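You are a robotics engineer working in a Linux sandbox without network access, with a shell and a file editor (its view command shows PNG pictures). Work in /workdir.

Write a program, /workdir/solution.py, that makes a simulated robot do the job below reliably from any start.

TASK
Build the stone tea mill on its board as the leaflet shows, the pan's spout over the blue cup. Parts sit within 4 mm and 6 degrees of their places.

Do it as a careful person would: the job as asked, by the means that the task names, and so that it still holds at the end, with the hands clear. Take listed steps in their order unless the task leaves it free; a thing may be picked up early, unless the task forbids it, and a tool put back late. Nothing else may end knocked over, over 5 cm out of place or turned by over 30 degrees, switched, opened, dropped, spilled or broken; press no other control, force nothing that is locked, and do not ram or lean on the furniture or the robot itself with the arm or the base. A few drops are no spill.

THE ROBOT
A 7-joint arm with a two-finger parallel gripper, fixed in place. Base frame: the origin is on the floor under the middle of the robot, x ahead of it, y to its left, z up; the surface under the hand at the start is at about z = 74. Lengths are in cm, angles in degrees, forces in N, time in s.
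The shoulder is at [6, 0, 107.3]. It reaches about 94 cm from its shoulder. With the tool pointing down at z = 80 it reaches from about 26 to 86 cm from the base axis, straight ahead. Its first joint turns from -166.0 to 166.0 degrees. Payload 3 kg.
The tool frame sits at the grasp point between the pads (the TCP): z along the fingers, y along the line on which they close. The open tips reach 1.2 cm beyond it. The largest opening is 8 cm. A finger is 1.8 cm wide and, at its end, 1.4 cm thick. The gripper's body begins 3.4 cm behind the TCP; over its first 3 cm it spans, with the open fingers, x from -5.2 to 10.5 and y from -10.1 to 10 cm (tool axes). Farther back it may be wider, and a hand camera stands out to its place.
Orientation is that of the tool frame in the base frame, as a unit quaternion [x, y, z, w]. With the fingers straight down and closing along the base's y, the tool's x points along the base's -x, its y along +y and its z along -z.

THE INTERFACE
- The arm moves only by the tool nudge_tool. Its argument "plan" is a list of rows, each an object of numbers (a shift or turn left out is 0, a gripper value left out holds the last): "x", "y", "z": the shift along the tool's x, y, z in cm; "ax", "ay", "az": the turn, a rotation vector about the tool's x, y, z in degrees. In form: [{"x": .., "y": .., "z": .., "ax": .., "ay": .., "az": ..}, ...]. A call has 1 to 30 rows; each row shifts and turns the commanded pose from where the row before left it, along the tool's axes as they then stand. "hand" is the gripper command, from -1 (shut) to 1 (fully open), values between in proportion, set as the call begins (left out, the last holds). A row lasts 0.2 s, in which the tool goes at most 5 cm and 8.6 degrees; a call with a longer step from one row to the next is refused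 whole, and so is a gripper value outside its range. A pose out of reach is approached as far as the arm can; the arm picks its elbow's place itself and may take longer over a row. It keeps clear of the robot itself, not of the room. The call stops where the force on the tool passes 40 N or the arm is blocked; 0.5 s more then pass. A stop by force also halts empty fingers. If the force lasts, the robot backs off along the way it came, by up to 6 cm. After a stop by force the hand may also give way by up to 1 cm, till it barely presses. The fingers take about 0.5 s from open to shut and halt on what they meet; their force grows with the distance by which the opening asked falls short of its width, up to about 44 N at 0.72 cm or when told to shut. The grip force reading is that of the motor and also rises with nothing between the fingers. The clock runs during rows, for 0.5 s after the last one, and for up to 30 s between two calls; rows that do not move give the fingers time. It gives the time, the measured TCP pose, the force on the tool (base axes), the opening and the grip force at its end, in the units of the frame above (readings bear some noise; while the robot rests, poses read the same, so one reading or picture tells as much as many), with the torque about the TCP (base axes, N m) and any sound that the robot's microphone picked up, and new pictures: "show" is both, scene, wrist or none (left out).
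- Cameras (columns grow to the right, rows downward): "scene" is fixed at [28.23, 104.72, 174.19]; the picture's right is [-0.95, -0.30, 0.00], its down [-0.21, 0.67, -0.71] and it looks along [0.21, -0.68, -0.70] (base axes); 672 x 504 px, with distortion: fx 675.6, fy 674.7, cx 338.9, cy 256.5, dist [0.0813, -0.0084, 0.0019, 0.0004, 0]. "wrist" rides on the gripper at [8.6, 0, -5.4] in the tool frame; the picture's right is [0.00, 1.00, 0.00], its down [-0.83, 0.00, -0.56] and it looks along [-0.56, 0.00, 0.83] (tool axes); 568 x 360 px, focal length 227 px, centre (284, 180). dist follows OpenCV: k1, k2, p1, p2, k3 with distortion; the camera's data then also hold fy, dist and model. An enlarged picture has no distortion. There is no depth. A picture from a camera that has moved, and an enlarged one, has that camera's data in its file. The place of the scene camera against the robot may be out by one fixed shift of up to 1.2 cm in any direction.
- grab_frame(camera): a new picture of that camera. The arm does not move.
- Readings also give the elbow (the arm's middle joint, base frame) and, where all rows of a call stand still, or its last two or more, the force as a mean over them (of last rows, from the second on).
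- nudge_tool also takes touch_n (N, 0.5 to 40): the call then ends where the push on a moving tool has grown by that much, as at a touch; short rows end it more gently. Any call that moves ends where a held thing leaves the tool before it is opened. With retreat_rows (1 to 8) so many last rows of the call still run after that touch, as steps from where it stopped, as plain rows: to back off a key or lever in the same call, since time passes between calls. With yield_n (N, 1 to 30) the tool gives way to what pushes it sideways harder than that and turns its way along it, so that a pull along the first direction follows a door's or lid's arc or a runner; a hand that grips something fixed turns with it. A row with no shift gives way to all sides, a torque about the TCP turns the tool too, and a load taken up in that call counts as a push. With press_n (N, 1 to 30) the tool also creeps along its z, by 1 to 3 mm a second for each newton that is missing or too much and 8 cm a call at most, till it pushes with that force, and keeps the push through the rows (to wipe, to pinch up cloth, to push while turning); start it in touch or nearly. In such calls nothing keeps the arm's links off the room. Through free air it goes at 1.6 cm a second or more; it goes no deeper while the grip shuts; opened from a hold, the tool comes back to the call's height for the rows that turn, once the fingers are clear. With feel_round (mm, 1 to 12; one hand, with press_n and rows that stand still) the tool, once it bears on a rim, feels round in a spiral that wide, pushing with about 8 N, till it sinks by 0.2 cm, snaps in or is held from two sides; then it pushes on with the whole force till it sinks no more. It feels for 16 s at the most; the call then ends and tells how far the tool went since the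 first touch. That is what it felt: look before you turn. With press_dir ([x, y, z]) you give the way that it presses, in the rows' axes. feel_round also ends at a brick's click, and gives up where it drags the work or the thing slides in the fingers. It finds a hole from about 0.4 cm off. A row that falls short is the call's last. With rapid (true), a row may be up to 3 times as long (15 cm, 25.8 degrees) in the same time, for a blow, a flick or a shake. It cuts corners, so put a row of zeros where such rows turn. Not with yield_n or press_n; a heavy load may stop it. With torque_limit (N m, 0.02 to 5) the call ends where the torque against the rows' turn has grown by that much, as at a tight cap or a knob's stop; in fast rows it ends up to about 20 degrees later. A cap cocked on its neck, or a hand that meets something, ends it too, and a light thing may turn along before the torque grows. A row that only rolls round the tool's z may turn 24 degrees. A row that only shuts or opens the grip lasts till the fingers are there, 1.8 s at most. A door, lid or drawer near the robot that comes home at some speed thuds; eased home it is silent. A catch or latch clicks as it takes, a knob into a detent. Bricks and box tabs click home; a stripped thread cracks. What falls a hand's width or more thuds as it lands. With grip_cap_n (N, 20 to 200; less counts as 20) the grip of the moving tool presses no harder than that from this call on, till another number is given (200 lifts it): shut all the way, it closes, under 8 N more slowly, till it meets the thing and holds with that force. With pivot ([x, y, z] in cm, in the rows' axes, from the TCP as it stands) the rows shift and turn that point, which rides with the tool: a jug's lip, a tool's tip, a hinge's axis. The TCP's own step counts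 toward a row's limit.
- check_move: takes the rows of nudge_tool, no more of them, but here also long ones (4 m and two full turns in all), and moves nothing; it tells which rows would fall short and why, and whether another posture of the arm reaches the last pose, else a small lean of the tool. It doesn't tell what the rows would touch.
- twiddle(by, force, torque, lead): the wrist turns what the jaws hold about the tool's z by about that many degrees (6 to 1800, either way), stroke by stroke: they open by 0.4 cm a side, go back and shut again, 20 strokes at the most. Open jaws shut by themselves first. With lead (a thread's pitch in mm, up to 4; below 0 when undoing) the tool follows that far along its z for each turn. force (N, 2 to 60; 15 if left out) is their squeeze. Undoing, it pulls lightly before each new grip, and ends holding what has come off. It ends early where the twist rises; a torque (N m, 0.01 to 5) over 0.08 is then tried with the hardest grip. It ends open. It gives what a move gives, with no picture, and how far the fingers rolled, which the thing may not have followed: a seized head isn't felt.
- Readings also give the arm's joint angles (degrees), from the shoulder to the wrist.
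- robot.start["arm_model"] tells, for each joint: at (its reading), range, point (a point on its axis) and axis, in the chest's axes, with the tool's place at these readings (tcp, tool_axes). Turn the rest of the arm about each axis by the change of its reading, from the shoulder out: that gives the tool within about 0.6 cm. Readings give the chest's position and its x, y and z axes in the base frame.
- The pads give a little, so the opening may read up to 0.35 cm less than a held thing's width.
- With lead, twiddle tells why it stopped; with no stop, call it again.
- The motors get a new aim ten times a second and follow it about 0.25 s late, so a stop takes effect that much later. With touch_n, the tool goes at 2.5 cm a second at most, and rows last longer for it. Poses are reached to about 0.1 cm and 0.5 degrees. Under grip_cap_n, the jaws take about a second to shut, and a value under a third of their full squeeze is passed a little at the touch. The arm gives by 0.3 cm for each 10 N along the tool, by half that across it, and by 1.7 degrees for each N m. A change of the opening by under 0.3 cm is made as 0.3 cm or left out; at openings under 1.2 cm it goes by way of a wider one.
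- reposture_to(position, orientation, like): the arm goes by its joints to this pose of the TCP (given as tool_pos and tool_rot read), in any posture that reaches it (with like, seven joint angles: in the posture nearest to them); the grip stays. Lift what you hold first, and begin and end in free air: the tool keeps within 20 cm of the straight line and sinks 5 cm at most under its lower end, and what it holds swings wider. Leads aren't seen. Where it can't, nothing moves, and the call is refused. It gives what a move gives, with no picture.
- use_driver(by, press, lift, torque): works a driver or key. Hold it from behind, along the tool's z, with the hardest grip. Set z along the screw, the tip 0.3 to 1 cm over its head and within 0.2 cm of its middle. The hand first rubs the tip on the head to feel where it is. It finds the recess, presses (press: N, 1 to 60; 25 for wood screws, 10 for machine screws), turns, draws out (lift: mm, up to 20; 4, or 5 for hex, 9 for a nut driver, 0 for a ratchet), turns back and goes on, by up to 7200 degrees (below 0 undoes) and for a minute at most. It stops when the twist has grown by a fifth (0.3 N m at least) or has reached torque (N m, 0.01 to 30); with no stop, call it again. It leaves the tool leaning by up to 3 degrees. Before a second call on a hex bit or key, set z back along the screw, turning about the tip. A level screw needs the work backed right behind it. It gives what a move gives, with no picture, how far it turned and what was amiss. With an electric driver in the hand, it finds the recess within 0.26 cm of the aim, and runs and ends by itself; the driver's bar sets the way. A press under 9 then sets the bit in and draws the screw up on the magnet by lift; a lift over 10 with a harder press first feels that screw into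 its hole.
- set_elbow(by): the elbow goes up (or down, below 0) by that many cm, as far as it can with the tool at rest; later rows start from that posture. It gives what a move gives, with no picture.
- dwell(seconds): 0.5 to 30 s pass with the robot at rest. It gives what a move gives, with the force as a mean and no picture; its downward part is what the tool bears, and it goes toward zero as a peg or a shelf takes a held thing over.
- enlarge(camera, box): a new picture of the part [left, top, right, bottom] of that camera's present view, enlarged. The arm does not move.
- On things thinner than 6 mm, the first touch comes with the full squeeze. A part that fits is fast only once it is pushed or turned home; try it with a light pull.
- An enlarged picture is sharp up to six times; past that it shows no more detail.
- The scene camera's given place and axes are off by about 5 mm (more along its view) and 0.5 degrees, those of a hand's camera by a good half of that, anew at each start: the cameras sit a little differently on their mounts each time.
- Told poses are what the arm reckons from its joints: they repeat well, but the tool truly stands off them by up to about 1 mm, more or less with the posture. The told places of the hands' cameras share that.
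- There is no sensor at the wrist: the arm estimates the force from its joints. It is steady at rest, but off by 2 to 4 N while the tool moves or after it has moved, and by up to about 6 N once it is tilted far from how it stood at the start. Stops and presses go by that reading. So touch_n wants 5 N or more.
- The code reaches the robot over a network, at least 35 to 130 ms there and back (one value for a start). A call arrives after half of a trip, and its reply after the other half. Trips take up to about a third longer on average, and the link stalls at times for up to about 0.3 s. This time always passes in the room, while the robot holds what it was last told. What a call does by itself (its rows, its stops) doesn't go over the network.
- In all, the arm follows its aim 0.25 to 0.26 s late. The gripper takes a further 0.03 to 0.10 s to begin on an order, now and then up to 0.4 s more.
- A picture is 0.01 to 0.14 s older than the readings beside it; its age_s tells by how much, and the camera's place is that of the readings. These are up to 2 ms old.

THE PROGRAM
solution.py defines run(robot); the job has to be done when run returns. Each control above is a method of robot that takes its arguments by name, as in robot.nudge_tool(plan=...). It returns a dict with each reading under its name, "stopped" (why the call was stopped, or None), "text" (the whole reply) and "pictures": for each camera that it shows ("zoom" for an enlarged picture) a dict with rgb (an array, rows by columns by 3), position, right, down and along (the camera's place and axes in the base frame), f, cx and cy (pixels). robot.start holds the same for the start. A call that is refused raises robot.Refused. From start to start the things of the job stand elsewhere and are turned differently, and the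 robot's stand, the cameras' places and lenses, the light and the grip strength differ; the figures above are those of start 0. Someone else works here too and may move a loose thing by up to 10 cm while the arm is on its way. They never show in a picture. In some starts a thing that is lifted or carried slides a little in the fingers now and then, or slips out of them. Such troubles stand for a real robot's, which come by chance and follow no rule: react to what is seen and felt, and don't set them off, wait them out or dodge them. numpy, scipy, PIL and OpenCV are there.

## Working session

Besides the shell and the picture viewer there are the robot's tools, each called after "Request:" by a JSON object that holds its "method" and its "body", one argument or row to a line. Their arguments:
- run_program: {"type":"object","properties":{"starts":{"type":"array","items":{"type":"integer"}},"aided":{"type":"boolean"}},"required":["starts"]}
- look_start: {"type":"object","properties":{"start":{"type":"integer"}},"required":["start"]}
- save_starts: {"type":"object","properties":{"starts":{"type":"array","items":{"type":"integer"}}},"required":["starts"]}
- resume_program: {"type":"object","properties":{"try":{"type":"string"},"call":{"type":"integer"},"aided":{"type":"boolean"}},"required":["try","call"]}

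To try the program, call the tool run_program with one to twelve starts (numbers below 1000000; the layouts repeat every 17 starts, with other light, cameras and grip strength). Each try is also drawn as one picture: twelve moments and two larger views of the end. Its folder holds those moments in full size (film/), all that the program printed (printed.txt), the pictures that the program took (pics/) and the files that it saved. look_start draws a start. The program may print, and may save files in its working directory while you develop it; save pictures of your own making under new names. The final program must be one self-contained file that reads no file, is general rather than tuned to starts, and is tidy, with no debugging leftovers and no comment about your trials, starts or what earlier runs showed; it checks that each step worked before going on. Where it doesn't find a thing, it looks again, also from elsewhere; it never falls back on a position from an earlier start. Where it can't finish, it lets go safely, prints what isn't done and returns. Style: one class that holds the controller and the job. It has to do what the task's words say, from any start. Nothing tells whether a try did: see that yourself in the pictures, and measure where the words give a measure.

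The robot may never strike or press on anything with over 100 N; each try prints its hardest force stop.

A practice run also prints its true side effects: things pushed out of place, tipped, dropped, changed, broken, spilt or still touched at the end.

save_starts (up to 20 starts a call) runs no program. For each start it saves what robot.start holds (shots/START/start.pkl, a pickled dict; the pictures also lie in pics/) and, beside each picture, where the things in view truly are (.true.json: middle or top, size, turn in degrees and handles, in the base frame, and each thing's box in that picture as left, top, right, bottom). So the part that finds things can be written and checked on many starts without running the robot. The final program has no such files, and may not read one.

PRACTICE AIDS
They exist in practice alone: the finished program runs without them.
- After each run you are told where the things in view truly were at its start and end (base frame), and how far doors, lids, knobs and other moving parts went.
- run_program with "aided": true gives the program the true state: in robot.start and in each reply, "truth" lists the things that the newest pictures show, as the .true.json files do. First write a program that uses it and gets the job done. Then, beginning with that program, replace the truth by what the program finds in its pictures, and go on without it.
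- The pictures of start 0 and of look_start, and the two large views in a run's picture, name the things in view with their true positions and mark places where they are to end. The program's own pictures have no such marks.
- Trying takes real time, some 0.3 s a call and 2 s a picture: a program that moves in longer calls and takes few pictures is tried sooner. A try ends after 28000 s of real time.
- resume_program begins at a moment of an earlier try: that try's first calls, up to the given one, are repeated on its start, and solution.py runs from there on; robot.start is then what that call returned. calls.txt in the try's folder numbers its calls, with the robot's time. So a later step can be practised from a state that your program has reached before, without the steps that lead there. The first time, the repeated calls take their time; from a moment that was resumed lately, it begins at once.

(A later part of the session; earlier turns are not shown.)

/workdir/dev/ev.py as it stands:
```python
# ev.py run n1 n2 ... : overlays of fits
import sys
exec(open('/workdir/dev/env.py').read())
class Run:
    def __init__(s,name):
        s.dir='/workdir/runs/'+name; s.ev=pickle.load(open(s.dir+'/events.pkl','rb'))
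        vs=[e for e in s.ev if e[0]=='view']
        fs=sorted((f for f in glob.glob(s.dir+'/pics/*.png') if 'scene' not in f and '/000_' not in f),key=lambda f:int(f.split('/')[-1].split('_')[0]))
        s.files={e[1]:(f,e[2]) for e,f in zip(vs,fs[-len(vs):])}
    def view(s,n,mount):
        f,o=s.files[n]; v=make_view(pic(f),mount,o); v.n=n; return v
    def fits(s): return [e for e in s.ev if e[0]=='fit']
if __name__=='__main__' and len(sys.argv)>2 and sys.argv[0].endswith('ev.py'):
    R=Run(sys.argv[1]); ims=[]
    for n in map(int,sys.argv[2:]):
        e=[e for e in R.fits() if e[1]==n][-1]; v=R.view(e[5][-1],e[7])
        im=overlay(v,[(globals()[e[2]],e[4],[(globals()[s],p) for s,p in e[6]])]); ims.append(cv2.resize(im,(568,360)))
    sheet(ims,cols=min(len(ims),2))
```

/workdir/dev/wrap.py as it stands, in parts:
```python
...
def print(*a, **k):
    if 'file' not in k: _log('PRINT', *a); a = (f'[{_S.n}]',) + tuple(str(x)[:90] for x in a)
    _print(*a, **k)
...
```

```bash
cd /workdir; sed -n 441,900p src/g_robot.py; cat dev/wrap.py
```

```text
        raise RuntimeError(f'the {name} was not found')

    def find_socket(self):
        """Go round the runner till its socket shows; tell whether it did."""
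        name = 'runner stone'
        for swing in (0, -80, 80, 160, -130, 40, -40, 120):
            if self.view_point(self.middle(name), swing, 20, 45):
                view = self.look(name)
                if self.refine(name, [view]) is False:
                    raise RuntimeError(f'the {name} is not where it was')
                pose = face_socket(self.poses[name], view, self.others(name))
                if pose is not None:
                    self.poses[name] = pose
                    self.refine(name, [view])
                    return True
        return False

    # ------------------------------------------------------------ planning

    def homes(self, name, hold, grip, relief):
        """The ways in which a gripped part can go home, the best first; it has to show well."""
        home, options = self.home_of(name), []
        shown = edges_in_sight(view_from(grip, self.mount, hold.width), SHAPES[name], shift(), [])
        for turned in alike(PARTS[name]) if hold.fits and len(shown) > 45 else []:
            option = rate(relief, home @ turned @ grip, hold.load)
            option.turned = turned
            options.append(option)
        return cheapest(options)

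    def plan(self, name, aside, *without):
        """Grips with room both where a part is and where it goes, the best first.

        A part goes aside if that is asked for, or to be taken anew if no grip lets it go home.
        """
        part, pose = PARTS[name], self.poses[name]
        relief, bare = make_relief(self.others(name, *without)), make_relief([])
        picks, plans = [], []
        for rank, hold in enumerate(part.holds):
            for grip in grips_of(part, hold, pose):
                pick = rate(relief, pose @ grip, hold.load, hold.play)
                pick.cost += rank + self.doubt * self.random.random()
                pick.hold, pick.grip = hold, inv(pose) @ pick.tool
                picks.append(pick)
        for pick in cheapest(picks):
            if len(plans) > 20 and pick.cost > min(plan.cost for plan in plans):
                break
            pick.hover = clear_of(part.shape, pose, pick.tool)
            if shortfall(relief, pick.hover, pick.hold.load)[0] > 0:
                continue
            ends = [] if aside else self.homes(name, pick.hold, pick.grip, relief)[:1]
            for rest in rests_of(part, pick.hold, pick.grip):
                tool = rest.pose @ pick.grip
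                tool = shift(55) @ turn('z', -yaw_of(tool @ DOWN)) @ tool
                end = rate(bare, tool, pick.hold.load, 0.7)
                ends.append(Record(cost=rest.cost + end.cost, tool=None))
            plans += [Record(**{**vars(pick), 'cost': pick.cost + end.cost, 'end': end.tool})
                      for end in cheapest(ends)[:2]]
        return cheapest(plans)

    def first_feasible(self, plans):
        """The first of some plans that the arm can follow, or None."""
        for plan in plans[:40]:
            onward = [] if plan.end is None else paced(np.linspace(
                to_polar(plan.tool), to_polar(plan.end), 9), 4.5)
            approach = self.route(shift(z=1.5) @ plan.hover)
            if self.can_follow(approach, [plan.hover, plan.tool], onward):
                return plan
        return self.first_feasible(plans) if plans and self.unwind() else None

    def free_spots(self):
        """Poses of the tool that put the held part down in the open, the best first."""
        part, relief = PARTS[self.held], make_relief(self.others(self.held))
        room, radius, places, spots = room_in(relief, FLOOR), span_of(part.shape), [], []
        for place in lattice(self.area.min((0, 1)), self.area.max((0, 1)), 3):
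            free = min(room[cells(place[None])][0] - radius, self.inland(place) - 1)
            cost = (0.08 * np.linalg.norm(place - self.tool[:2, 3]) - min(free, 9)
                    + (np.linalg.norm(place - SHOULDER[:2]) / 12 - 4.4) ** 2)
            places += [Record(cost=cost, at=place)] * int(free > 1)
        grip, first = inv(self.grip), part.holds[0]
        rests = rests_of(part, self.hold, grip) + [as_held(part, grip, 150)]
        for place, rest in product(cheapest(places)[:10], rests):
            for yaw in range(0, 360, 30):
                pose = shift(*place.at) @ turn('z', yaw) @ rest.pose
                spot = rate(relief, pose @ grip, self.hold.load, 0.8)
                spot.cost += place.cost + rest.cost + (1 + self.doubt) * self.random.random()
                if part.shape is CRANK:     # it is to be taken by its head next
                    anew = rate(relief, pose @ shift(*first.at) @ DOWN, first.load)
                    spot.cost += min(anew.cost, 20)
                spots.append(spot)
        return [spot.tool for spot in cheapest(spots)]

    def strokes(self, name):
        """Strokes by which the shut fingers rake a part towards the open, the best first."""
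        pts, middle = apply(self.poses[name], skin_of(SHAPES[name])), self.middle(name)
        relief, whole = make_relief(self.others(name)), make_relief(self.others())
        room, heights = room_in(relief, pts[:, 2].min() + 0.7), height_map([self.thing(name)])
        load, strokes = hull(fingers(0), 0.25), []
        for bearing, rake in product(range(0, 360, 20), RAKES):
            way = 5 * turn('z', bearing)[:3, 0]
            free = min(room[cells(pts + way)].min(), self.inland(middle + way) + 3, 4)
            for point in self.random.choice(pts - 0.08 * way, 120 * (free > 0)):
                start = shift(*point) @ turn('z', bearing) @ rake
                rise = shortfall(whole, start, load)[0]
                ahead = point + np.outer((0.1, 0.2, 0.3), way)
                bite = heights[cells(ahead)].max() - point[2] - rise
                start, end = (shift(z=rise + 0.01) @ pose for pose in (start, shift(*way) @ start))
                cost = (sum(rate(relief, pose, load).cost for pose in (start, end)) / 5 - 3 * free
                        - 15 * min(bite, 0.6) + 0.5 * np.linalg.norm(point - middle))
                strokes += [Record(cost=cost, start=start, way=way)] * int(bite > -0.5)
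        return cheapest(strokes)

    def peeks(self, name, tool):
        """Tool poses near a given one from which a thing shows past the held part."""
        relief, load, options = make_relief(self.others(self.held)), self.load(), []
        for offset in product((0, 4, 8, -5), (0, -6, 6, -12, 12), (0, 6)):
            pose = shift(*apply(turn('z', yaw_of(tool @ DOWN)), offset)) @ tool
            pose = shift(z=max(0, shortfall(relief, pose, load)[3])) @ pose
            if within_reach(pose):
                things = self.others(name, self.held) + [(SHAPES[self.held], pose @ self.grip)]
                view = view_from(pose, self.mount, self.opening)
                count = len(edges_in_sight(view, *self.thing(name), things))
                options.append(Record(cost=-count / (20 + apart(pose, tool)[0]), tool=pose))
        return [option.tool for option in cheapest(options)]

    def in_the_way(self, name):
        """The loose parts that lie on the board or on a part, with that part: the topmost first."""
        loose = self.loose()[::-1]
        maps, pile = {other: height_map([self.thing(other)]) for other in ('board', *loose)}, [name]
        for _ in range(3):
            pile = [upper for upper in loose if upper in pile
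                    or any(lies_on(maps[upper], maps[lower]) for lower in ('board', *pile))]
        return sorted(pile, key=lambda lower: any(lies_on(maps[upper], maps[lower])
                                                  for upper in pile if upper != PARTS[lower].on))

    # ------------------------------------------------------------ handling

    def rake(self, name):
        """Draw a part a little way towards the open; tell whether there was a way to do so."""
        for stroke in self.strokes(name)[:40]:
            over = shift(z=3) @ stroke.start
            if self.can_follow(self.route(over), [stroke.start, shift(*stroke.way) @ stroke.start]):
                self.set_fingers(0)
                self.travel([over])
                self.slide(shift(z=-0.6) @ stroke.start, 5, 0.25)
                self.slide(shift(*stroke.way) @ self.tool, 15)
                self.glide(shift(z=3) @ self.tool)
                self.review(self.middle(name) + stroke.way / 2)
                return True
        return False

    def grasp(self, name, aside):
        """Close the fingers on a part; tell whether there was room for that."""
        self.focus = self.middle(name)
        if self.strain[0] > 50:         # the elbow has swung far out of the arm's plane
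            self.withdraw()
        plan = self.first_feasible(self.plan(name, aside))
        if plan is None:
            return False
        self.set_fingers(plan.hold.gap)
        self.travel([shift(z=1.5) @ plan.hover])
        if self.measure(name) > 0.8:
            raise RuntimeError('it has moved')
        goal = self.poses[name] @ plan.grip
        if (self.slide(clear_of(*self.thing(name), goal), 8) or self.slide(goal, 8)
                or apart(self.tool, goal)[0] > 0.4):
            raise RuntimeError('the fingers did not get round it')
        if self.measure(name) > 0.4:
            raise RuntimeError('it has moved')
        self.set_fingers(0, PARTS[name].squeeze)
        if abs(self.opening - plan.hold.width) > 0.5:
            self.set_fingers(plan.hold.gap)
            raise RuntimeError('the fingers missed it')
        self.held, self.hold, self.grip = name, plan.hold, inv(self.tool) @ self.poses[name]
        return True

    def lift(self):
        """Draw the held part off the table, or out of what it sticks in."""
        part, pose = PARTS[self.held], self.poses[self.held]
        way = way_out(pose)
        if (part.shape is CRANK and part.on in self.poses
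                and misfit(part, pose, self.home_of(self.held))[:2].max() < part.entry):
            way = -pose[:3, :3] @ part.way
        self.glide(shift(*3 * way) @ self.tool)
        self.measure_grip()

    def let_go(self):
        """Open the fingers, draw them off the part and see how it stands."""
        name, self.held = self.held, None
        self.update(name, self.poses[name])
        self.set_fingers(self.hold.gap)
        self.glide(shift(z=1.5) @ clear_of(*self.thing(name), self.tool))
        self.measure(name, FREE / 2)

    def set_down(self, **options):
        """Put the held part down in the open, as upright as may be, or else where it is."""
        if not self.held:
            return
        for _ in range(3):
            try:
                spots = self.free_spots()
                chosen = self.travel([shift(z=2) @ spot for spot in spots], **options)
                pose = spots[chosen] @ self.grip
                with suppress(RuntimeError):
                    self.measure_grip()
                break
            except RuntimeError:
                if not self.held:
                    raise
                pose = resting(*self.thing(self.held))
        self.slide(shift(z=-0.3) @ pose @ inv(self.grip), 6, 0.25)
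        self.let_go()

    def insert(self, name, turned):
        """Bring the held part over its seat, measure both, and push it home by touch."""
        part = PARTS[name]

        def tool_at(short, rise=0, aside=(0, 0, 0)):
            """The tool's pose with the part so far short of home, and so far over that."""
            return (shift(z=rise) @ self.home_of(name) @ shift(*(aside - short * part.way)) @ turned
                    @ inv(self.grip))

        for attempt in range(4):
            self.travel(self.peeks(part.on, tool_at(part.entry + 0.5, 1.5)))
            self.measure_grip()
            self.measure(part.on)
            self.travel([tool_at(part.entry + 0.5, 1.5)])
            self.measure_grip()
            aside = np.cross(part.way, self.random.normal(0, 0.07 * attempt, 3))
            if not self.slide(tool_at(part.entry + 0.3, 0, aside), 6):
                for _ in range(3):
                    self.slide(tool_at(-part.past, 0, aside), 6, 0.25)
                    if misfit(part, self.poses[name] @ inv(turned), self.home_of(name))[0] < 0.25:
                        return
            self.slide(tool_at(part.entry + 0.5, 0, aside), 20)
        raise RuntimeError('it does not go in')

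    def square_crank(self):
        """Push the crank, which is held by its head or its handle, in and to the board's front."""
        axis = shift(*self.poses['runner stone'][:3, 3])
        crank = inv(self.tool) @ self.poses['crank arm']
        short, swing = np.clip(self.crank_miss(), -40, (0.4, 40))
        start = self.poses['crank arm'] @ shift(short) @ inv(crank)
        angles = np.linspace(0, swing, int(abs(swing) / 2) + 2)
        self.follow([axis @ turn('z', angle) @ inv(axis) @ start for angle in angles], touch_n=12)
        self.poses['crank arm'] = self.tool @ crank
        self.crank_in_runner()

    def clear_away(self, name):
        """Put a part in the open; tell whether there was room to take it."""
        if not self.grasp(name, True):
            return False
        self.lift()
        self.set_down()
        return True

    def make_room(self, name):
        """Free a cramped part: move it or a neighbour, rake it, or take the mill down to it."""
        def has_room_without(*others):
            return self.first_feasible(self.plan(name, True, *others))

        self.cramped[name] += 1
        near = sorted((other for other in self.loose() if other != name),
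                      key=lambda other: np.linalg.norm(self.middle(other) - self.middle(name)))
        if (self.clear_away(name)
                or any(has_room_without(other) and self.clear_away(other) for other in near[:4])
                or self.cramped[name] % 4 and self.rake(name)):
            return
        if has_room_without(*self.mounted):
            while self.mounted and self.clear_away(self.mounted.pop()):
                if self.clear_away(name):
                    return
        raise RuntimeError('the hand has no room')

    def work_on(self, name):
        """Mount a part, or do the next thing that leads to that."""
        pile = self.in_the_way(name)
        name, aside = pile[0], pile != [name]
        self.focus = self.middle(name)
        if SHAPES[name] is RUNNER and not aside:
            aside = not self.find_socket()
        if SHAPES[name] is CRANK and self.doubt and not aside and not self.crank_in_runner():
            self.find_socket()
        if not self.grasp(name, aside):
            self.make_room(name)
            return
        self.lift()
        homes = [] if aside else self.homes(name, self.hold, inv(self.grip),
                                            make_relief(self.others(name)))
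        if not homes:
            self.set_down()
            return
        self.insert(name, homes[0].turned)
        if SHAPES[name] is CRANK:
            self.square_crank()
        self.let_go()
        if not self.accept(name):
            raise RuntimeError('it does not sit as it should')

    def check(self):
        """Look the whole mill over and set the crank right; tell whether all is well."""
        self.focus = apply(self.poses['board'], (-3, 0, 0))
        self.review(self.focus)
        if len(self.mounted) < len(PARTS):
            return False
        short, swing = self.crank_miss()
        if np.hypot(short, np.radians(swing) * IN_SOCKET[0, 3]) < min(0.22 + self.doubt / 30, 0.4):
            return True
        if not self.grasp('crank handle', False):
            raise RuntimeError('the hand has no room')
        self.square_crank()
        self.let_go()
        return False

    def recover(self):
        """Free the hand, and see how things stand where the trouble was."""
        place = self.focus
        try:
            self.set_down(touch_n=12)
        except RuntimeError:
            self.review(self.focus)
        self.review(place)

    def assemble(self):
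        """Mount the parts in their order, till all is checked or one of them defies every try."""
        tries = Counter()
        while True:
            name = next((name for name in PARTS if name not in self.mounted), 'last check')
            self.doubt = 2 * tries[name]
            tries[name] += 1
            if tries[name] > 15:
                raise RuntimeError(f'gave up on the {name}')
            if self.lost:
                self.seek(next(iter(self.lost)))
                continue
            try:
                if name in PARTS:
                    self.work_on(name)
                elif self.check():
                    return
            except (RuntimeError, self.robot.Refused) as trouble:
                print(f'{name}: {trouble}')
                self.recover()

    def build(self):
        try:
            self.survey()
            self.assemble()
            print('The tea mill is built.')
        except (RuntimeError, self.robot.Refused) as trouble:
            missing = ', '.join(name for name in PARTS if name not in self.mounted)
            print(f'Not done: {trouble}. Not mounted: {missing or "nothing"}.')
        for step in (self.set_down, self.withdraw):
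            with suppress(RuntimeError, self.robot.Refused):
                step()


def run(robot):
    TeaMillBuilder(robot).build()

# ======== development wrapper
import pickle, os, time as _time, traceback
np.set_printoptions(precision=2, suppress=True, linewidth=200)
_EV = []; _OUT = open('log.txt', 'w'); _S = Record(n=0, truth=[], b=None, depth=0, t=0, quiet=0, seen={})
DROP = {}
_NAMES = {id(v): k for k, v in globals().items() if isinstance(v, Record) and hasattr(v, 'solid')}
_TRUE = {'mill leg':'LEG','powder cup':'CUP','mill seat':'SEAT','copper pan':'PAN','bed stone':'BED','runner stone':'RUNNER','crank arm':'CRANK','crank handle':'HANDLE','hopper':'HOPPER','mill brush':'BRUSH','peg rack':'RACK','mill board':'BOARD','leaflet':'LEAFLET'}
def _log(*a): print(f'{_S.n:3d}', ' ' * _S.depth, *a, file=_OUT, flush=True)
_print = print
def print(*a, **k):
    if 'file' not in k: _log('PRINT', *a); a = (f'[{_S.n}]',) + tuple(str(x)[:90] for x in a)
    _print(*a, **k)
class _Proxy:
    def __init__(s, r): s._r = r; s.start = r.start; s.Refused = r.Refused; _S.truth = r.start.get('truth') or []
    def __getattr__(s, name):
        f = getattr(s._r, name)
        def g(**kw):
            _S.n += 1
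            r = f(**kw)
            if r.get('truth'):
                _S.truth = r['truth']
                for t in r['truth']: _S.seen[t['name'], tuple(np.round(np.array(t['centre']) / 3)) if t['name'] == 'mill leg' else 0] = (_S.n, t)
            _S.t = r.get('time', _S.t); _S.j = r.get('joint angles', getattr(_S, 'j', None))
            if name == 'check_move' and 'would fall short' in r: _log('check_move', str(r['would fall short'])[:100])
            if name == 'nudge_tool' and (r['stopped'] or len(kw) > 1):
                _log('nudge', len(kw['plan']), {k: np.round(v, 2).tolist() for k, v in kw.items() if k != 'plan'}, 'pos', np.array(r['tool_pos']), 'F', np.array(r['wrist_force']), 'w', r['grip_width'], r['finger_force'], str(r['stopped'] or '')[:60])
            for k in r:
                if 'sound' in k or 'heard' in k: _log('SOUND', r[k])
            return r
        return g
_make_view = make_view
def make_view(p, m, o):
    v = _make_view(p, m, o); v.n = _S.n; _EV.append(('view', _S.n, o)); return v
def _against_truth(shape, pose):
    n = _NAMES[id(shape)]; mid = apply(pose, shape.middle)
    T = [t for t in _S.truth if _TRUE.get(t['name']) == n]
    if not T: return ''
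    t = min(T, key=lambda t: np.linalg.norm(mid - t['centre']))
    ye = '' if shape.round and n != 'RUNNER' else ' yaw %.1f' % wrap(yaw_of(pose) - t['yaw'] - 180 * (n == 'CRANK'))
    return f"| vs truth {mid - t['centre']}{ye} tilt {t['tilt']}"
_fit = fit; _search = search
def fit(shape, pose, views, slack, others=(), axes=None, **k):
    f = _fit(shape, pose, views, slack, others, axes, **k)
    if not _S.quiet:
        ax = frame(pos=apply(pose, shape.middle)) if axes is None else axes
        d = to_twist(inv(ax) @ f.pose @ inv(pose) @ ax)
        _log('fit' if k.get('reach') != 0.2 else 'fit0', _NAMES[id(shape)], 'q %.2f n %d' % (f.quality, f.count), 'moved %.2f/%.1f lean %.1f' % (np.linalg.norm(d[:3]), np.linalg.norm(d[3:]), lean_of(f.pose)), _against_truth(shape, f.pose))
        _EV.append(('fit', _S.n, _NAMES[id(shape)], pose, f.pose, [v.n for v in views], [(_NAMES[id(s)], p) for s, p in others], _S.b.mount, slack, axes, _S.truth))
    return f
def search(shape, *a, **k):
    t = _time.time(); _S.quiet += 1; fs = _search(shape, *a, **k); _S.quiet -= 1; f = fs[0] if fs else None
    _log('search', _NAMES[id(shape)], *(['none'] if f is None else ['q %.2f merit %.2f' % (f.quality, f.merit), apply(f.pose, shape.middle), 'yaw %.0f lean %.0f' % (yaw_of(f.pose), lean_of(f.pose)), _against_truth(shape, f.pose)]), '%.0fs' % (_time.time() - t))
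    return fs
def _traced(name):
    f = getattr(TeaMillBuilder, name)
    def g(s, *a, **k):
        _log(name, *[x for x in a if isinstance(x, (str, bool)) or getattr(x, 'shape', 0) == (3,)], 't=%.0f' % _S.t); _S.depth += 1
        if name in ('work_on', 'check'): pickle.dump({k: v for k, v in vars(s).items() if k not in ('robot', 'survey')}, open(f'state_{_S.n:04d}.pkl', 'wb'))
        if name == 'find_tumbled': _EV.append(('tumbled', _S.n, a[0], [v.n for v in a[1]], a[2], dict(s.poses), s.colour, s.mount, _S.truth))
        try: return f(s, *a, **k)
        finally:
            if name == 'withdraw': _log('joints', _S.j)
            if name == 'review': _log('mounted', len(s.mounted), 'lost', list(s.lost))
            if name == 'grasp' and s.held: _log('hold', s.hold.at, 'polar', to_polar(s.tool).round(0), 'j1 %.0f' % _S.j[0])
            _S.depth -= 1
    setattr(TeaMillBuilder, name, g)
for _n in 'survey seek rake make_room clear_away find_socket work_on grasp insert set_down check review find_tumbled withdraw'.split():
    if hasattr(TeaMillBuilder, _n): _traced(_n)
_follow = TeaMillBuilder.follow
def _dropping(s, poses, **o):
    if s.held and len(poses) > 14 and not o and _S.rng.random() < DROP.get(s.held, 0):
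        DROP[s.held] = 0; k = int(_S.rng.integers(0, len(poses) - 2))
        rows = rows_along([s.tool] + poses); _log('INJECT drop', s.held, 'row', k, 'of', len(rows))
        for first in range(0, k, 30): s.read(s.robot.nudge_tool(plan=rows[first:min(k, first + 30)]))
        s.robot.nudge_tool(plan=rows[k:k + 2], hand=min(1, (s.opening + 1.2) / 4 - 1))
        r = dict(s.robot.nudge_tool(plan=[{'x': 0}])); r['stopped'] = 'the held thing left the tool'
        _log('bottom at %.1f' % (apply(s.poses[s.held], skin_of(SHAPES[s.held]))[:, 2].min() - TABLE), 'inland %.1f' % s.inland(s.middle(s.held)))
        s.read(r)
    return _follow(s, poses, **o)
TeaMillBuilder.follow = _dropping
_askew = TeaMillBuilder.crank_miss
def _logged(s):
    a = _askew(s); _log('askew %.2f %.1f' % a); return a
TeaMillBuilder.crank_miss = _logged
def _verdict():
    T = [t for n, t in _S.seen.values() if n > _S.n - 25]; B = [t for t in T if t['name'] == 'mill board']
    if not B: return
    B = shift(*B[0]['centre'][:2], TABLE) @ turn('z', B[0]['yaw']); out = []
    W = {'powder cup': (5.05, 0, 3.4), 'mill seat': (-5.75, 0, 10.2), 'copper pan': (-4.25, 0, 10.85), 'bed stone': (-5.75, 0, 13.05), 'runner stone': (-5.75, 0, 15.5), 'crank arm': (-5.75, -5.65, 15.4), 'crank handle': (-5.75, -7.62, 17.6), 'hopper': (-5.75, 0, 18.2), 'mill brush': (9.95, 4.2, 6.05)}
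    for t in T:
        p = apply(inv(B), t['centre'])
        if t['name'] == 'mill leg': e = min(np.linalg.norm(p - (*a, 5.4)) for a in LEGS_AT)
        elif t['name'] in W: e = np.linalg.norm(p - W[t['name']])
        else: continue
        y = wrap(t['yaw'] - yaw_of(B) + 90 * (t['name'] != 'copper pan')) if t['name'] in ('copper pan', 'runner stone', 'crank arm') else 0
        out.append((t['name'].split()[-1 if 'mill' in t['name'] or 'crank' in t['name'] else 0], round(e, 2), round(y), t['tilt']))
    _log('VERDICT', len(out), 'max %.2f' % max(o[1] for o in out), [f'{n} {e} y{y} t{t}' for n, e, y, t in out if e > 0.25 or abs(y) > 2 or t > 2])
def run(robot):
    t0 = _time.time(); _S.rng = np.random.default_rng(int(abs(np.sum(robot.start['tool_pos'])) * 1000))
    b = _S.b = TeaMillBuilder(_Proxy(robot))
    try:
        if RESUME:
            f = min(('/workdir/' + f.replace('/workdir/', '') for f in RESUME.split(',')), key=lambda f: apart(pickle.load(open(f, 'rb'))['tool'], b.tool)[0])
            _S.n = int(f[-8:-4]); vars(b).update(pickle.load(open(f, 'rb'))); b.read(robot.start)
            b.survey = lambda: None
        b.build(); _verdict()
    except BaseException:
        _log(traceback.format_exc()); _print('CRASH', traceback.format_exc()[-300:])
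    finally:
        pickle.dump(_EV, open('events.pkl', 'wb')); _log('real %.0f s' % (_time.time() - t0), 'mount', to_twist(inv(MOUNT) @ b.mount))
```

```bash
cd /workdir; cat > solution.py <<'EOF'
import pickle
def run(robot):
    print(robot.start['text'])
    r = robot.grab_frame(camera='scene')
    robot.grab_frame(camera='wrist')
    print(robot.start.get('truth'))
    robot.enlarge(camera='scene', box=[200, 20, 470, 240])
EOF
for n in 154 158 159 162; do ls runs/038_start100/pics/${n}_*.json; cat runs/038_start100/pics/${n}_*.json; echo; done
```

```text
runs/038_start100/pics/154_zoom.json
{"position": [25.46, 52.34, 88.84], "right": [-0.8644, 0.5029, -0.0001], "down": [0.4162, 0.7155, 0.561], "along": [0.2822, 0.4849, -0.8278], "f": 412.4, "cx": 275.8, "cy": 32.7, "age_s": 0.045}
runs/038_start100/pics/158_zoom.json
{"position": [12.42, 40.54, 90.13], "right": [-1.0, 0.0016, 0.0031], "down": [0.003, 0.8233, 0.5676], "along": [-0.0017, 0.5676, -0.8233], "f": 412.4, "cx": 275.8, "cy": 32.7, "age_s": 0.048}
runs/038_start100/pics/159_wrist.json
{"position": [12.42, 40.54, 90.13], "right": [-1.0, 0.0016, 0.0031], "down": [0.003, 0.8233, 0.5676], "along": [-0.0017, 0.5676, -0.8233], "f": 226.8, "cx": 284.0, "cy": 180.0, "age_s": 0.052}
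runs/038_start100/pics/162_zoom.json
{"position": [12.24, 40.55, 90.13], "right": [-0.9999, 0.0102, 0.0031], "down": [0.0101, 0.8235, 0.5674], "along": [0.0032, 0.5674, -0.8235], "f": 412.4, "cx": 274.9, "cy": 32.7, "age_s": 0.038}
```

Request:
{"method": "resume_program", "body": {
  "try": "038_start100",
  "call": 161,
  "aided": true
}}

```text
start 100: the program ran to its end; ended at 172 s after 3 calls; force stops 1, the hardest at 40 N; side effects: mill leg is still touched; picture: runs/039_start100/film.png
truly, at the start (base frame, cm): mill leg middle [38.0, 62.0, 78.3], turned 38.0 degrees; mill leg middle [29.8, 59.7, 78.3], turned 139.0 degrees; mill leg middle [27.6, 38.4, 78.3], turned -161.0 degrees; mill leg middle [49.4, 43.2, 78.3], turned 57.0 degrees; powder cup middle [6.2, 42.7, 76.5], turned 11.0 degrees; mill seat middle [1.8, 66.1, 75.8], turned -44.0 degrees; copper pan middle [10.1, 82.6, 75.1], turned 117.0 degrees; bed stone middle [-14.7, 78.0, 76.9], turned 142.0 degrees; runner stone middle [36.7, 41.9, 76.1], turned -143.0 degrees; crank arm middle [24.7, 64.1, 74.6], turned 60.0 degrees; crank handle middle [20.0, 31.1, 76.8], turned 93.0 degrees; hopper middle [42.1, 33.1, 75.8], turned 48.0 degrees; mill brush middle [41.2, 15.9, 79.7], turned -47.0 degrees; peg rack middle [34.3, 23.2, 75.0], turned -47.0 degrees
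truly, at the end (base frame, cm): mill leg middle [36.2, 62.6, 78.3], turned 42.0 degrees; mill leg middle [12.4, 49.1, 79.4], turned 168.0 degrees; mill leg middle [12.4, 60.5, 79.4], turned -131.0 degrees; mill leg middle [18.1, 54.9, 79.4], turned 73.0 degrees; powder cup middle [6.2, 42.7, 76.5], turned 11.0 degrees; mill seat middle [1.8, 66.1, 75.8], turned -44.0 degrees; copper pan middle [10.1, 82.6, 75.1], turned 117.0 degrees; bed stone middle [-14.7, 78.0, 76.9], turned 142.0 degrees; runner stone middle [36.7, 41.9, 76.1], turned -143.0 degrees; crank arm middle [24.7, 64.1, 74.6], turned 60.0 degrees; crank handle middle [20.0, 31.1, 76.8], turned 93.0 degrees; hopper middle [42.1, 33.1, 75.8], turned 48.0 degrees; mill brush middle [41.2, 15.9, 79.7], turned -47.0 degrees; leaflet middle [40.1, 81.8, 87.3], turned -45.0 degrees; mill board middle [16.5, 50.8, 75.2], turned -45.0 degrees; peg rack middle [34.3, 23.2, 75.0], turned -47.0 degrees
.5, 5.0, 44.4, -16.3]
elbow: [16.7, 25.41, 124.79]
joints allow a turn about the tool's z of: [160.0, -220.0]
chest position: [0.0, -0.02, 107.29]
chest axes: [[1.0, 0.0, 0.0], [0.0, 1.0, 0.0], [0.0, 0.0, 1.0]]
stops so far: 1, the hardest at 40 N
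stopped in row 4: the force on the tool passed its limit at 40 N (the readings are from after the stop); the commanded pose is now the measured one
[{'name': 'mill leg', 'centre': [36.2, 62.6, 78.3], 'size': [2.3, 2.3, 8.6], 'yaw': 42.0, 'tilt': 0, 'foot_top_z': [74.0, 82.6]}, {'name': 'mill leg', 'centre': [12.4, 49.1, 79.4], 'size': [2.3, 2.3, 8.6], 'yaw': 168.0, 'tilt': 0, 'foot_top_z': [75.1, 83.7]}, {'name': 'mill leg', 'centre': [12.4, 60.5, 79.4], 'size': [2.3, 2.3, 8.6], 'yaw': -131.0, 'tilt': 0, 'foot_top_z': [75.1, 83.7]}, {'name': 'mill leg', 'centre': [18.1, 54.9, 79.4], 'size': [2.3, 2.3, 8.6], 'yaw': 73.0, 'tilt': 0, 'foot_top_z': [75.1, 83.7]}, {'name': 'powder cup', 'centre': [6.2, 42.7, 76.5], 'size': [5.6, 5.5, 5.1], 'yaw': 11.0, 'tilt': 0, 'foot_top_z': [74.0, 79.1]}, {'name': 'mill seat', 'centre': [1.8, 66.1, 75.8], 'size': [11.2, 11.2, 3.6], 'yaw': -44.0, 'tilt': 0, 'foot_top_z': [74.0, 77.6]}, {'name': 'copper pan', 'centre': [10.1, 82.6, 75.1], 'size': [16.6, 13.6, 2.2], 'yaw': 117.0, 'tilt': 0, 'foot_top_z': [74.0, 76.2]}, {'name': 'bed stone', 'centre': [-14.7, 78.0, 76.9], 'size': [9.0, 9.0, 5.7], 'yaw': 142.0, 'tilt': 0, 'foot_top_z': [74.0, 79.7]}, {'name': 'runner stone', 'centre': [36.7, 41.9, 76.1], 'size': [9.0, 9.0, 4.2], 'yaw': -143.0, 'tilt': 0, 'foot_top_z': [74.0, 78.2]}, {'name': 'crank arm', 'centre': [24.7, 64.1, 74.6], 'size': [6.5, 2.2, 1.2], 'yaw': 60.0, 'tilt': 0, 'foot_top_z': [74.0, 75.2]}, {'name': 'crank handle', 'centre': [20.0, 31.1, 76.8], 'size': [1.9, 1.9, 5.6], 'yaw': 93.0, 'tilt': 0, 'foot_top_z': [74.0, 79.6]}, {'name': 'hopper', 'centre': [42.1, 33.1, 75.8], 'size': [5.6, 5.6, 3.6], 'yaw': 48.0, 'tilt': 0, 'foot_top_z': [74.0, 77.6]}, {'name': 'mill brush', 'centre': [41.2, 15.9, 79.7], 'size': [2.4, 2.4, 10.3], 'yaw':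 -47.0, 'tilt': 0, 'foot_top_z': [74.6, 84.9]}, {'name': 'leaflet', 'centre': [40.1, 81.8, 87.3], 'size': [42.0, 19.3, 26.5], 'yaw': -45.0, 'tilt': 0, 'foot_top_z': [74.0, 100.5]}, {'name': 'mill board', 'centre': [16.5, 50.8, 75.2], 'size': [24.5, 13.0, 2.4], 'yaw': -45.0, 'tilt': 0, 'foot_top_z': [74.0, 76.4]}, {'name': 'peg rack', 'centre': [34.3, 23.2, 75.0], 'size': [24.4, 4.4, 2.0], 'yaw': -47.0, 'tilt': 0, 'foot_top_z': [74.0, 76.0]}]
```

```bash
cd /workdir; cp final_v7.py solution.py; head -30 runs/039_start100/printed.txt | cut -c1-300; ls runs/039_start100/pics | tail; cat runs/039_start100/calls.txt | tail -8
```

```text
time: 171.8
tool_pos: [36.15, 62.34, 82.6]
tool_rot: [-0.627, 0.779, 0.0, 0.002]
wrist_force: [-0.2, 1.2, -0.1]
torque: [-0.2, 0.07, 0.18]
grip_width: 1.29
finger_force: 40.7
joint angles: [68.7, 43.0, -5.3, 92.5, 5.0, 44.4, -16.3]
elbow: [16.7, 25.41, 124.79]
joints allow a turn about the tool's z of: [160.0, -220.0]
chest position: [0.0, -0.02, 107.29]
chest axes: [[1.0, 0.0, 0.0], [0.0, 1.0, 0.0], [0.0, 0.0, 1.0]]
stops so far: 1, the hardest at 40 N
stopped in row 4: the force on the tool passed its limit at 40 N (the readings are from after the stop); the commanded pose is now the measured one
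[{'name': 'mill leg', 'centre': [36.2, 62.6, 78.3], 'size': [2.3, 2.3, 8.6], 'yaw': 42.0, 'tilt': 0, 'foot_top_z': [74.0, 82.6]}, {'name': 'mill leg', 'centre': [12.4, 49.1, 79.4], 'size': [2.3, 2.3, 8.6], 'yaw': 168.0, 'tilt': 0, 'foot_top_z': [75.1, 83.7]}, {'name': 'mill leg', 'centre': [12.4, 60
184_scene.json
184_scene.png
185_wrist.json
185_wrist.png
186_zoom.json
186_zoom.png
157 168.3 s nudge_tool
158 170.0 s nudge_tool
159 170.1 s enlarge
160 170.6 s check_move
161 171.8 s nudge_tool
162 171.9 s grab_frame
163 171.9 s grab_frame
164 172.0 s enlarge
```

View /workdir/runs/039_start100/film.png

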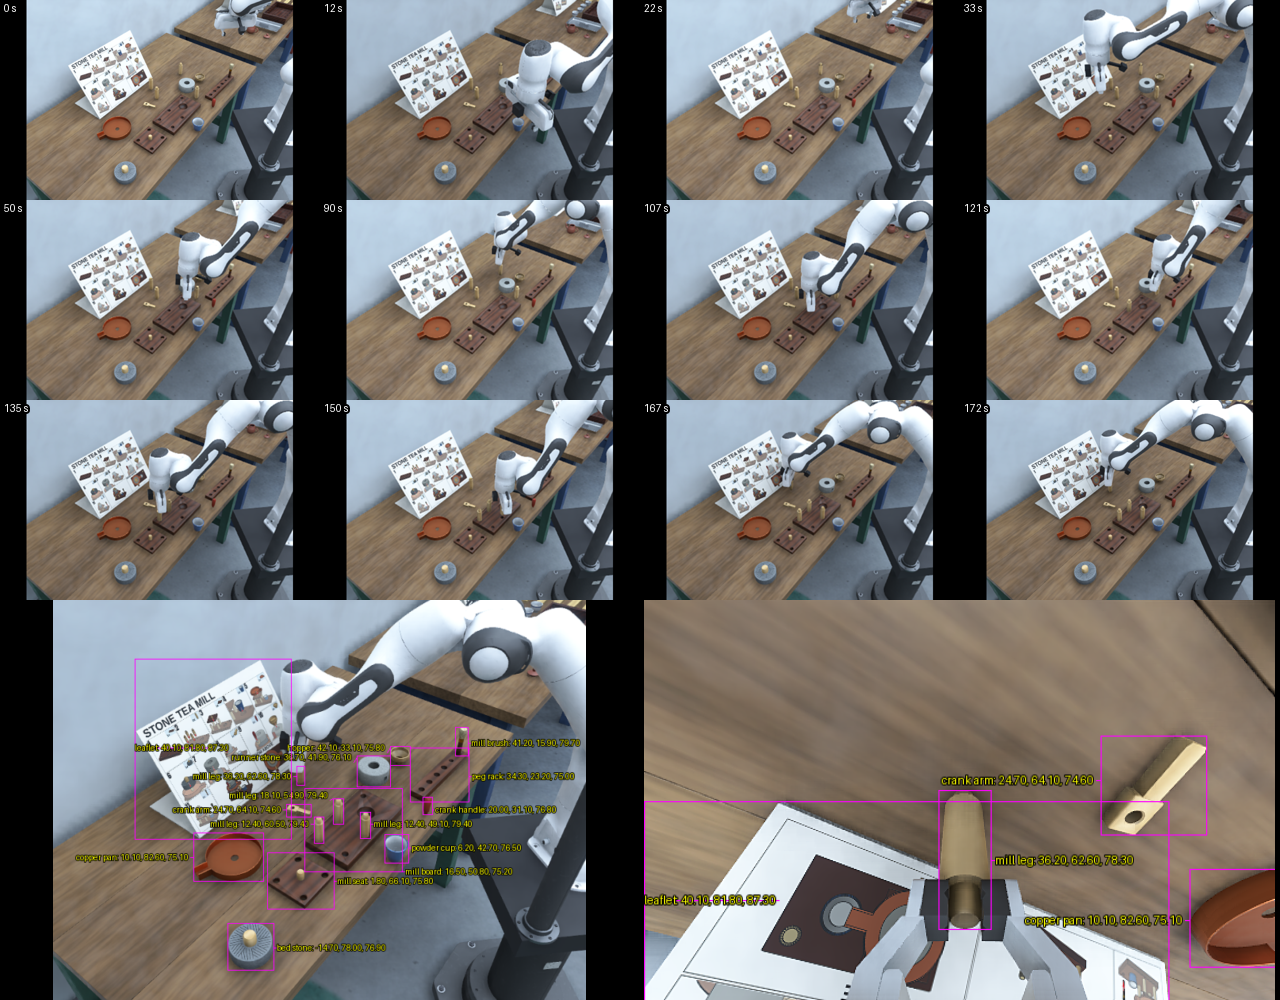

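```bash
cd /workdir; ls runs/038_start100/pics | grep -E "^(17[5-9]|18[0-9])_" | tr '\n' ' '; echo; ls runs/039_start100/pics | tr '\n' ' '; cat dev/pics.py | head -30
```

```text
177_zoom.json 177_zoom.png 180_zoom.json 180_zoom.png 185_zoom.json 185_zoom.png 
184_scene.json 184_scene.png 185_wrist.json 185_wrist.png 186_zoom.json 186_zoom.png # pics.py run n1 n2 ... : the program's pictures by call number
exec(open('/workdir/dev/ev.py').read())
R=Run(sys.argv[1]); ks=sorted(R.files)
ims=[]
for n in map(int,sys.argv[2:]):
    k=min(ks,key=lambda k:abs(k-n)); im=cv2.resize(cv2.imread(R.files[k][0])[...,::-1],(480,304)); cv2.putText(im,str(k),(5,20),0,.7,(255,255,0),2); ims.append(im)
sheet(ims,cols=min(3,len(ims)))
```

```bash
cd /workdir; cat > solution.py <<'EOF'
def run(robot):
    r = robot.grab_frame(camera='wrist')
    print([t for t in r['truth'] if t['name'] == 'mill leg'][:1])
    print(r['tool_pos'], r['grip_width'], r['finger_force'], r['time'])
EOF
```

```text
(no output)
```

Request:
{"method": "resume_program", "body": {
  "try": "038_start100",
  "call": 159,
  "aided": true
}}

```text
start 100: the program crashed; ended at 170 s after 1 calls; force stops 0; side effects: mill leg is still touched; picture: runs/040_start100/film.png
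truly, at the start (base frame, cm): mill leg middle [38.0, 62.0, 78.3], turned 38.0 degrees; mill leg middle [29.8, 59.7, 78.3], turned 139.0 degrees; mill leg middle [27.6, 38.4, 78.3], turned -161.0 degrees; mill leg middle [49.4, 43.2, 78.3], turned 57.0 degrees; powder cup middle [6.2, 42.7, 76.5], turned 11.0 degrees; mill seat middle [1.8, 66.1, 75.8], turned -44.0 degrees; copper pan middle [10.1, 82.6, 75.1], turned 117.0 degrees; bed stone middle [-14.7, 78.0, 76.9], turned 142.0 degrees; runner stone middle [36.7, 41.9, 76.1], turned -143.0 degrees; crank arm middle [24.7, 64.1, 74.6], turned 60.0 degrees; crank handle middle [20.0, 31.1, 76.8], turned 93.0 degrees; hopper middle [42.1, 33.1, 75.8], turned 48.0 degrees; mill brush middle [41.2, 15.9, 79.7], turned -47.0 degrees; peg rack middle [34.3, 23.2, 75.0], turned -47.0 degrees
truly, at the end (base frame, cm): mill leg middle [38.1, 62.0, 81.3], turned 36.0 degrees; mill leg middle [12.4, 49.1, 79.4], turned 168.0 degrees; mill leg middle [12.4, 60.5, 79.4], turned -131.0 degrees; mill leg middle [18.1, 54.9, 79.4], turned 73.0 degrees; powder cup middle [6.2, 42.7, 76.5], turned 11.0 degrees; mill seat middle [1.8, 66.1, 75.8], turned -44.0 degrees; copper pan middle [10.1, 82.6, 75.1], turned 117.0 degrees; bed stone middle [-14.7, 78.0, 76.9], turned 142.0 degrees; runner stone middle [36.7, 41.9, 76.1], turned -143.0 degrees; crank arm middle [24.7, 64.1, 74.6], turned 60.0 degrees; crank handle middle [20.0, 31.1, 76.8], turned 93.0 degrees; hopper middle [42.1, 33.1, 75.8], turned 48.0 degrees; mill brush middle [41.2, 15.9, 79.7], turned -47.0 degrees; leaflet middle [40.1, 81.8, 87.3], turned -45.0 degrees; mill board middle [16.5, 50.8, 75.2], turned -45.0 degrees; peg rack middle [34.3, 23.2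, 75.0], turned -47.0 degrees
[{'name': 'mill leg', 'centre': [38.1, 62.0, 81.3], 'size': [2.3, 2.3, 8.6], 'yaw': 36.0, 'tilt': 0, 'foot_top_z': [77.0, 85.6]}]
Traceback (most recent call last):
  File "solution.py", line 4, in run
    print(r['tool_pos'], r['grip_width'], r['finger_force'], r['time'])
          ~^^^^^^^^^^^^
KeyError: 'tool_pos'
```

```bash
cd /workdir; cp final_v7.py solution.py; md5sum solution.py; ls runs/040_start100/pics
```

```text
bc1e4fbc697db8980fb332bf907f1306  solution.py
181_zoom.json
181_zoom.png
182_wrist.json
182_wrist.png
```

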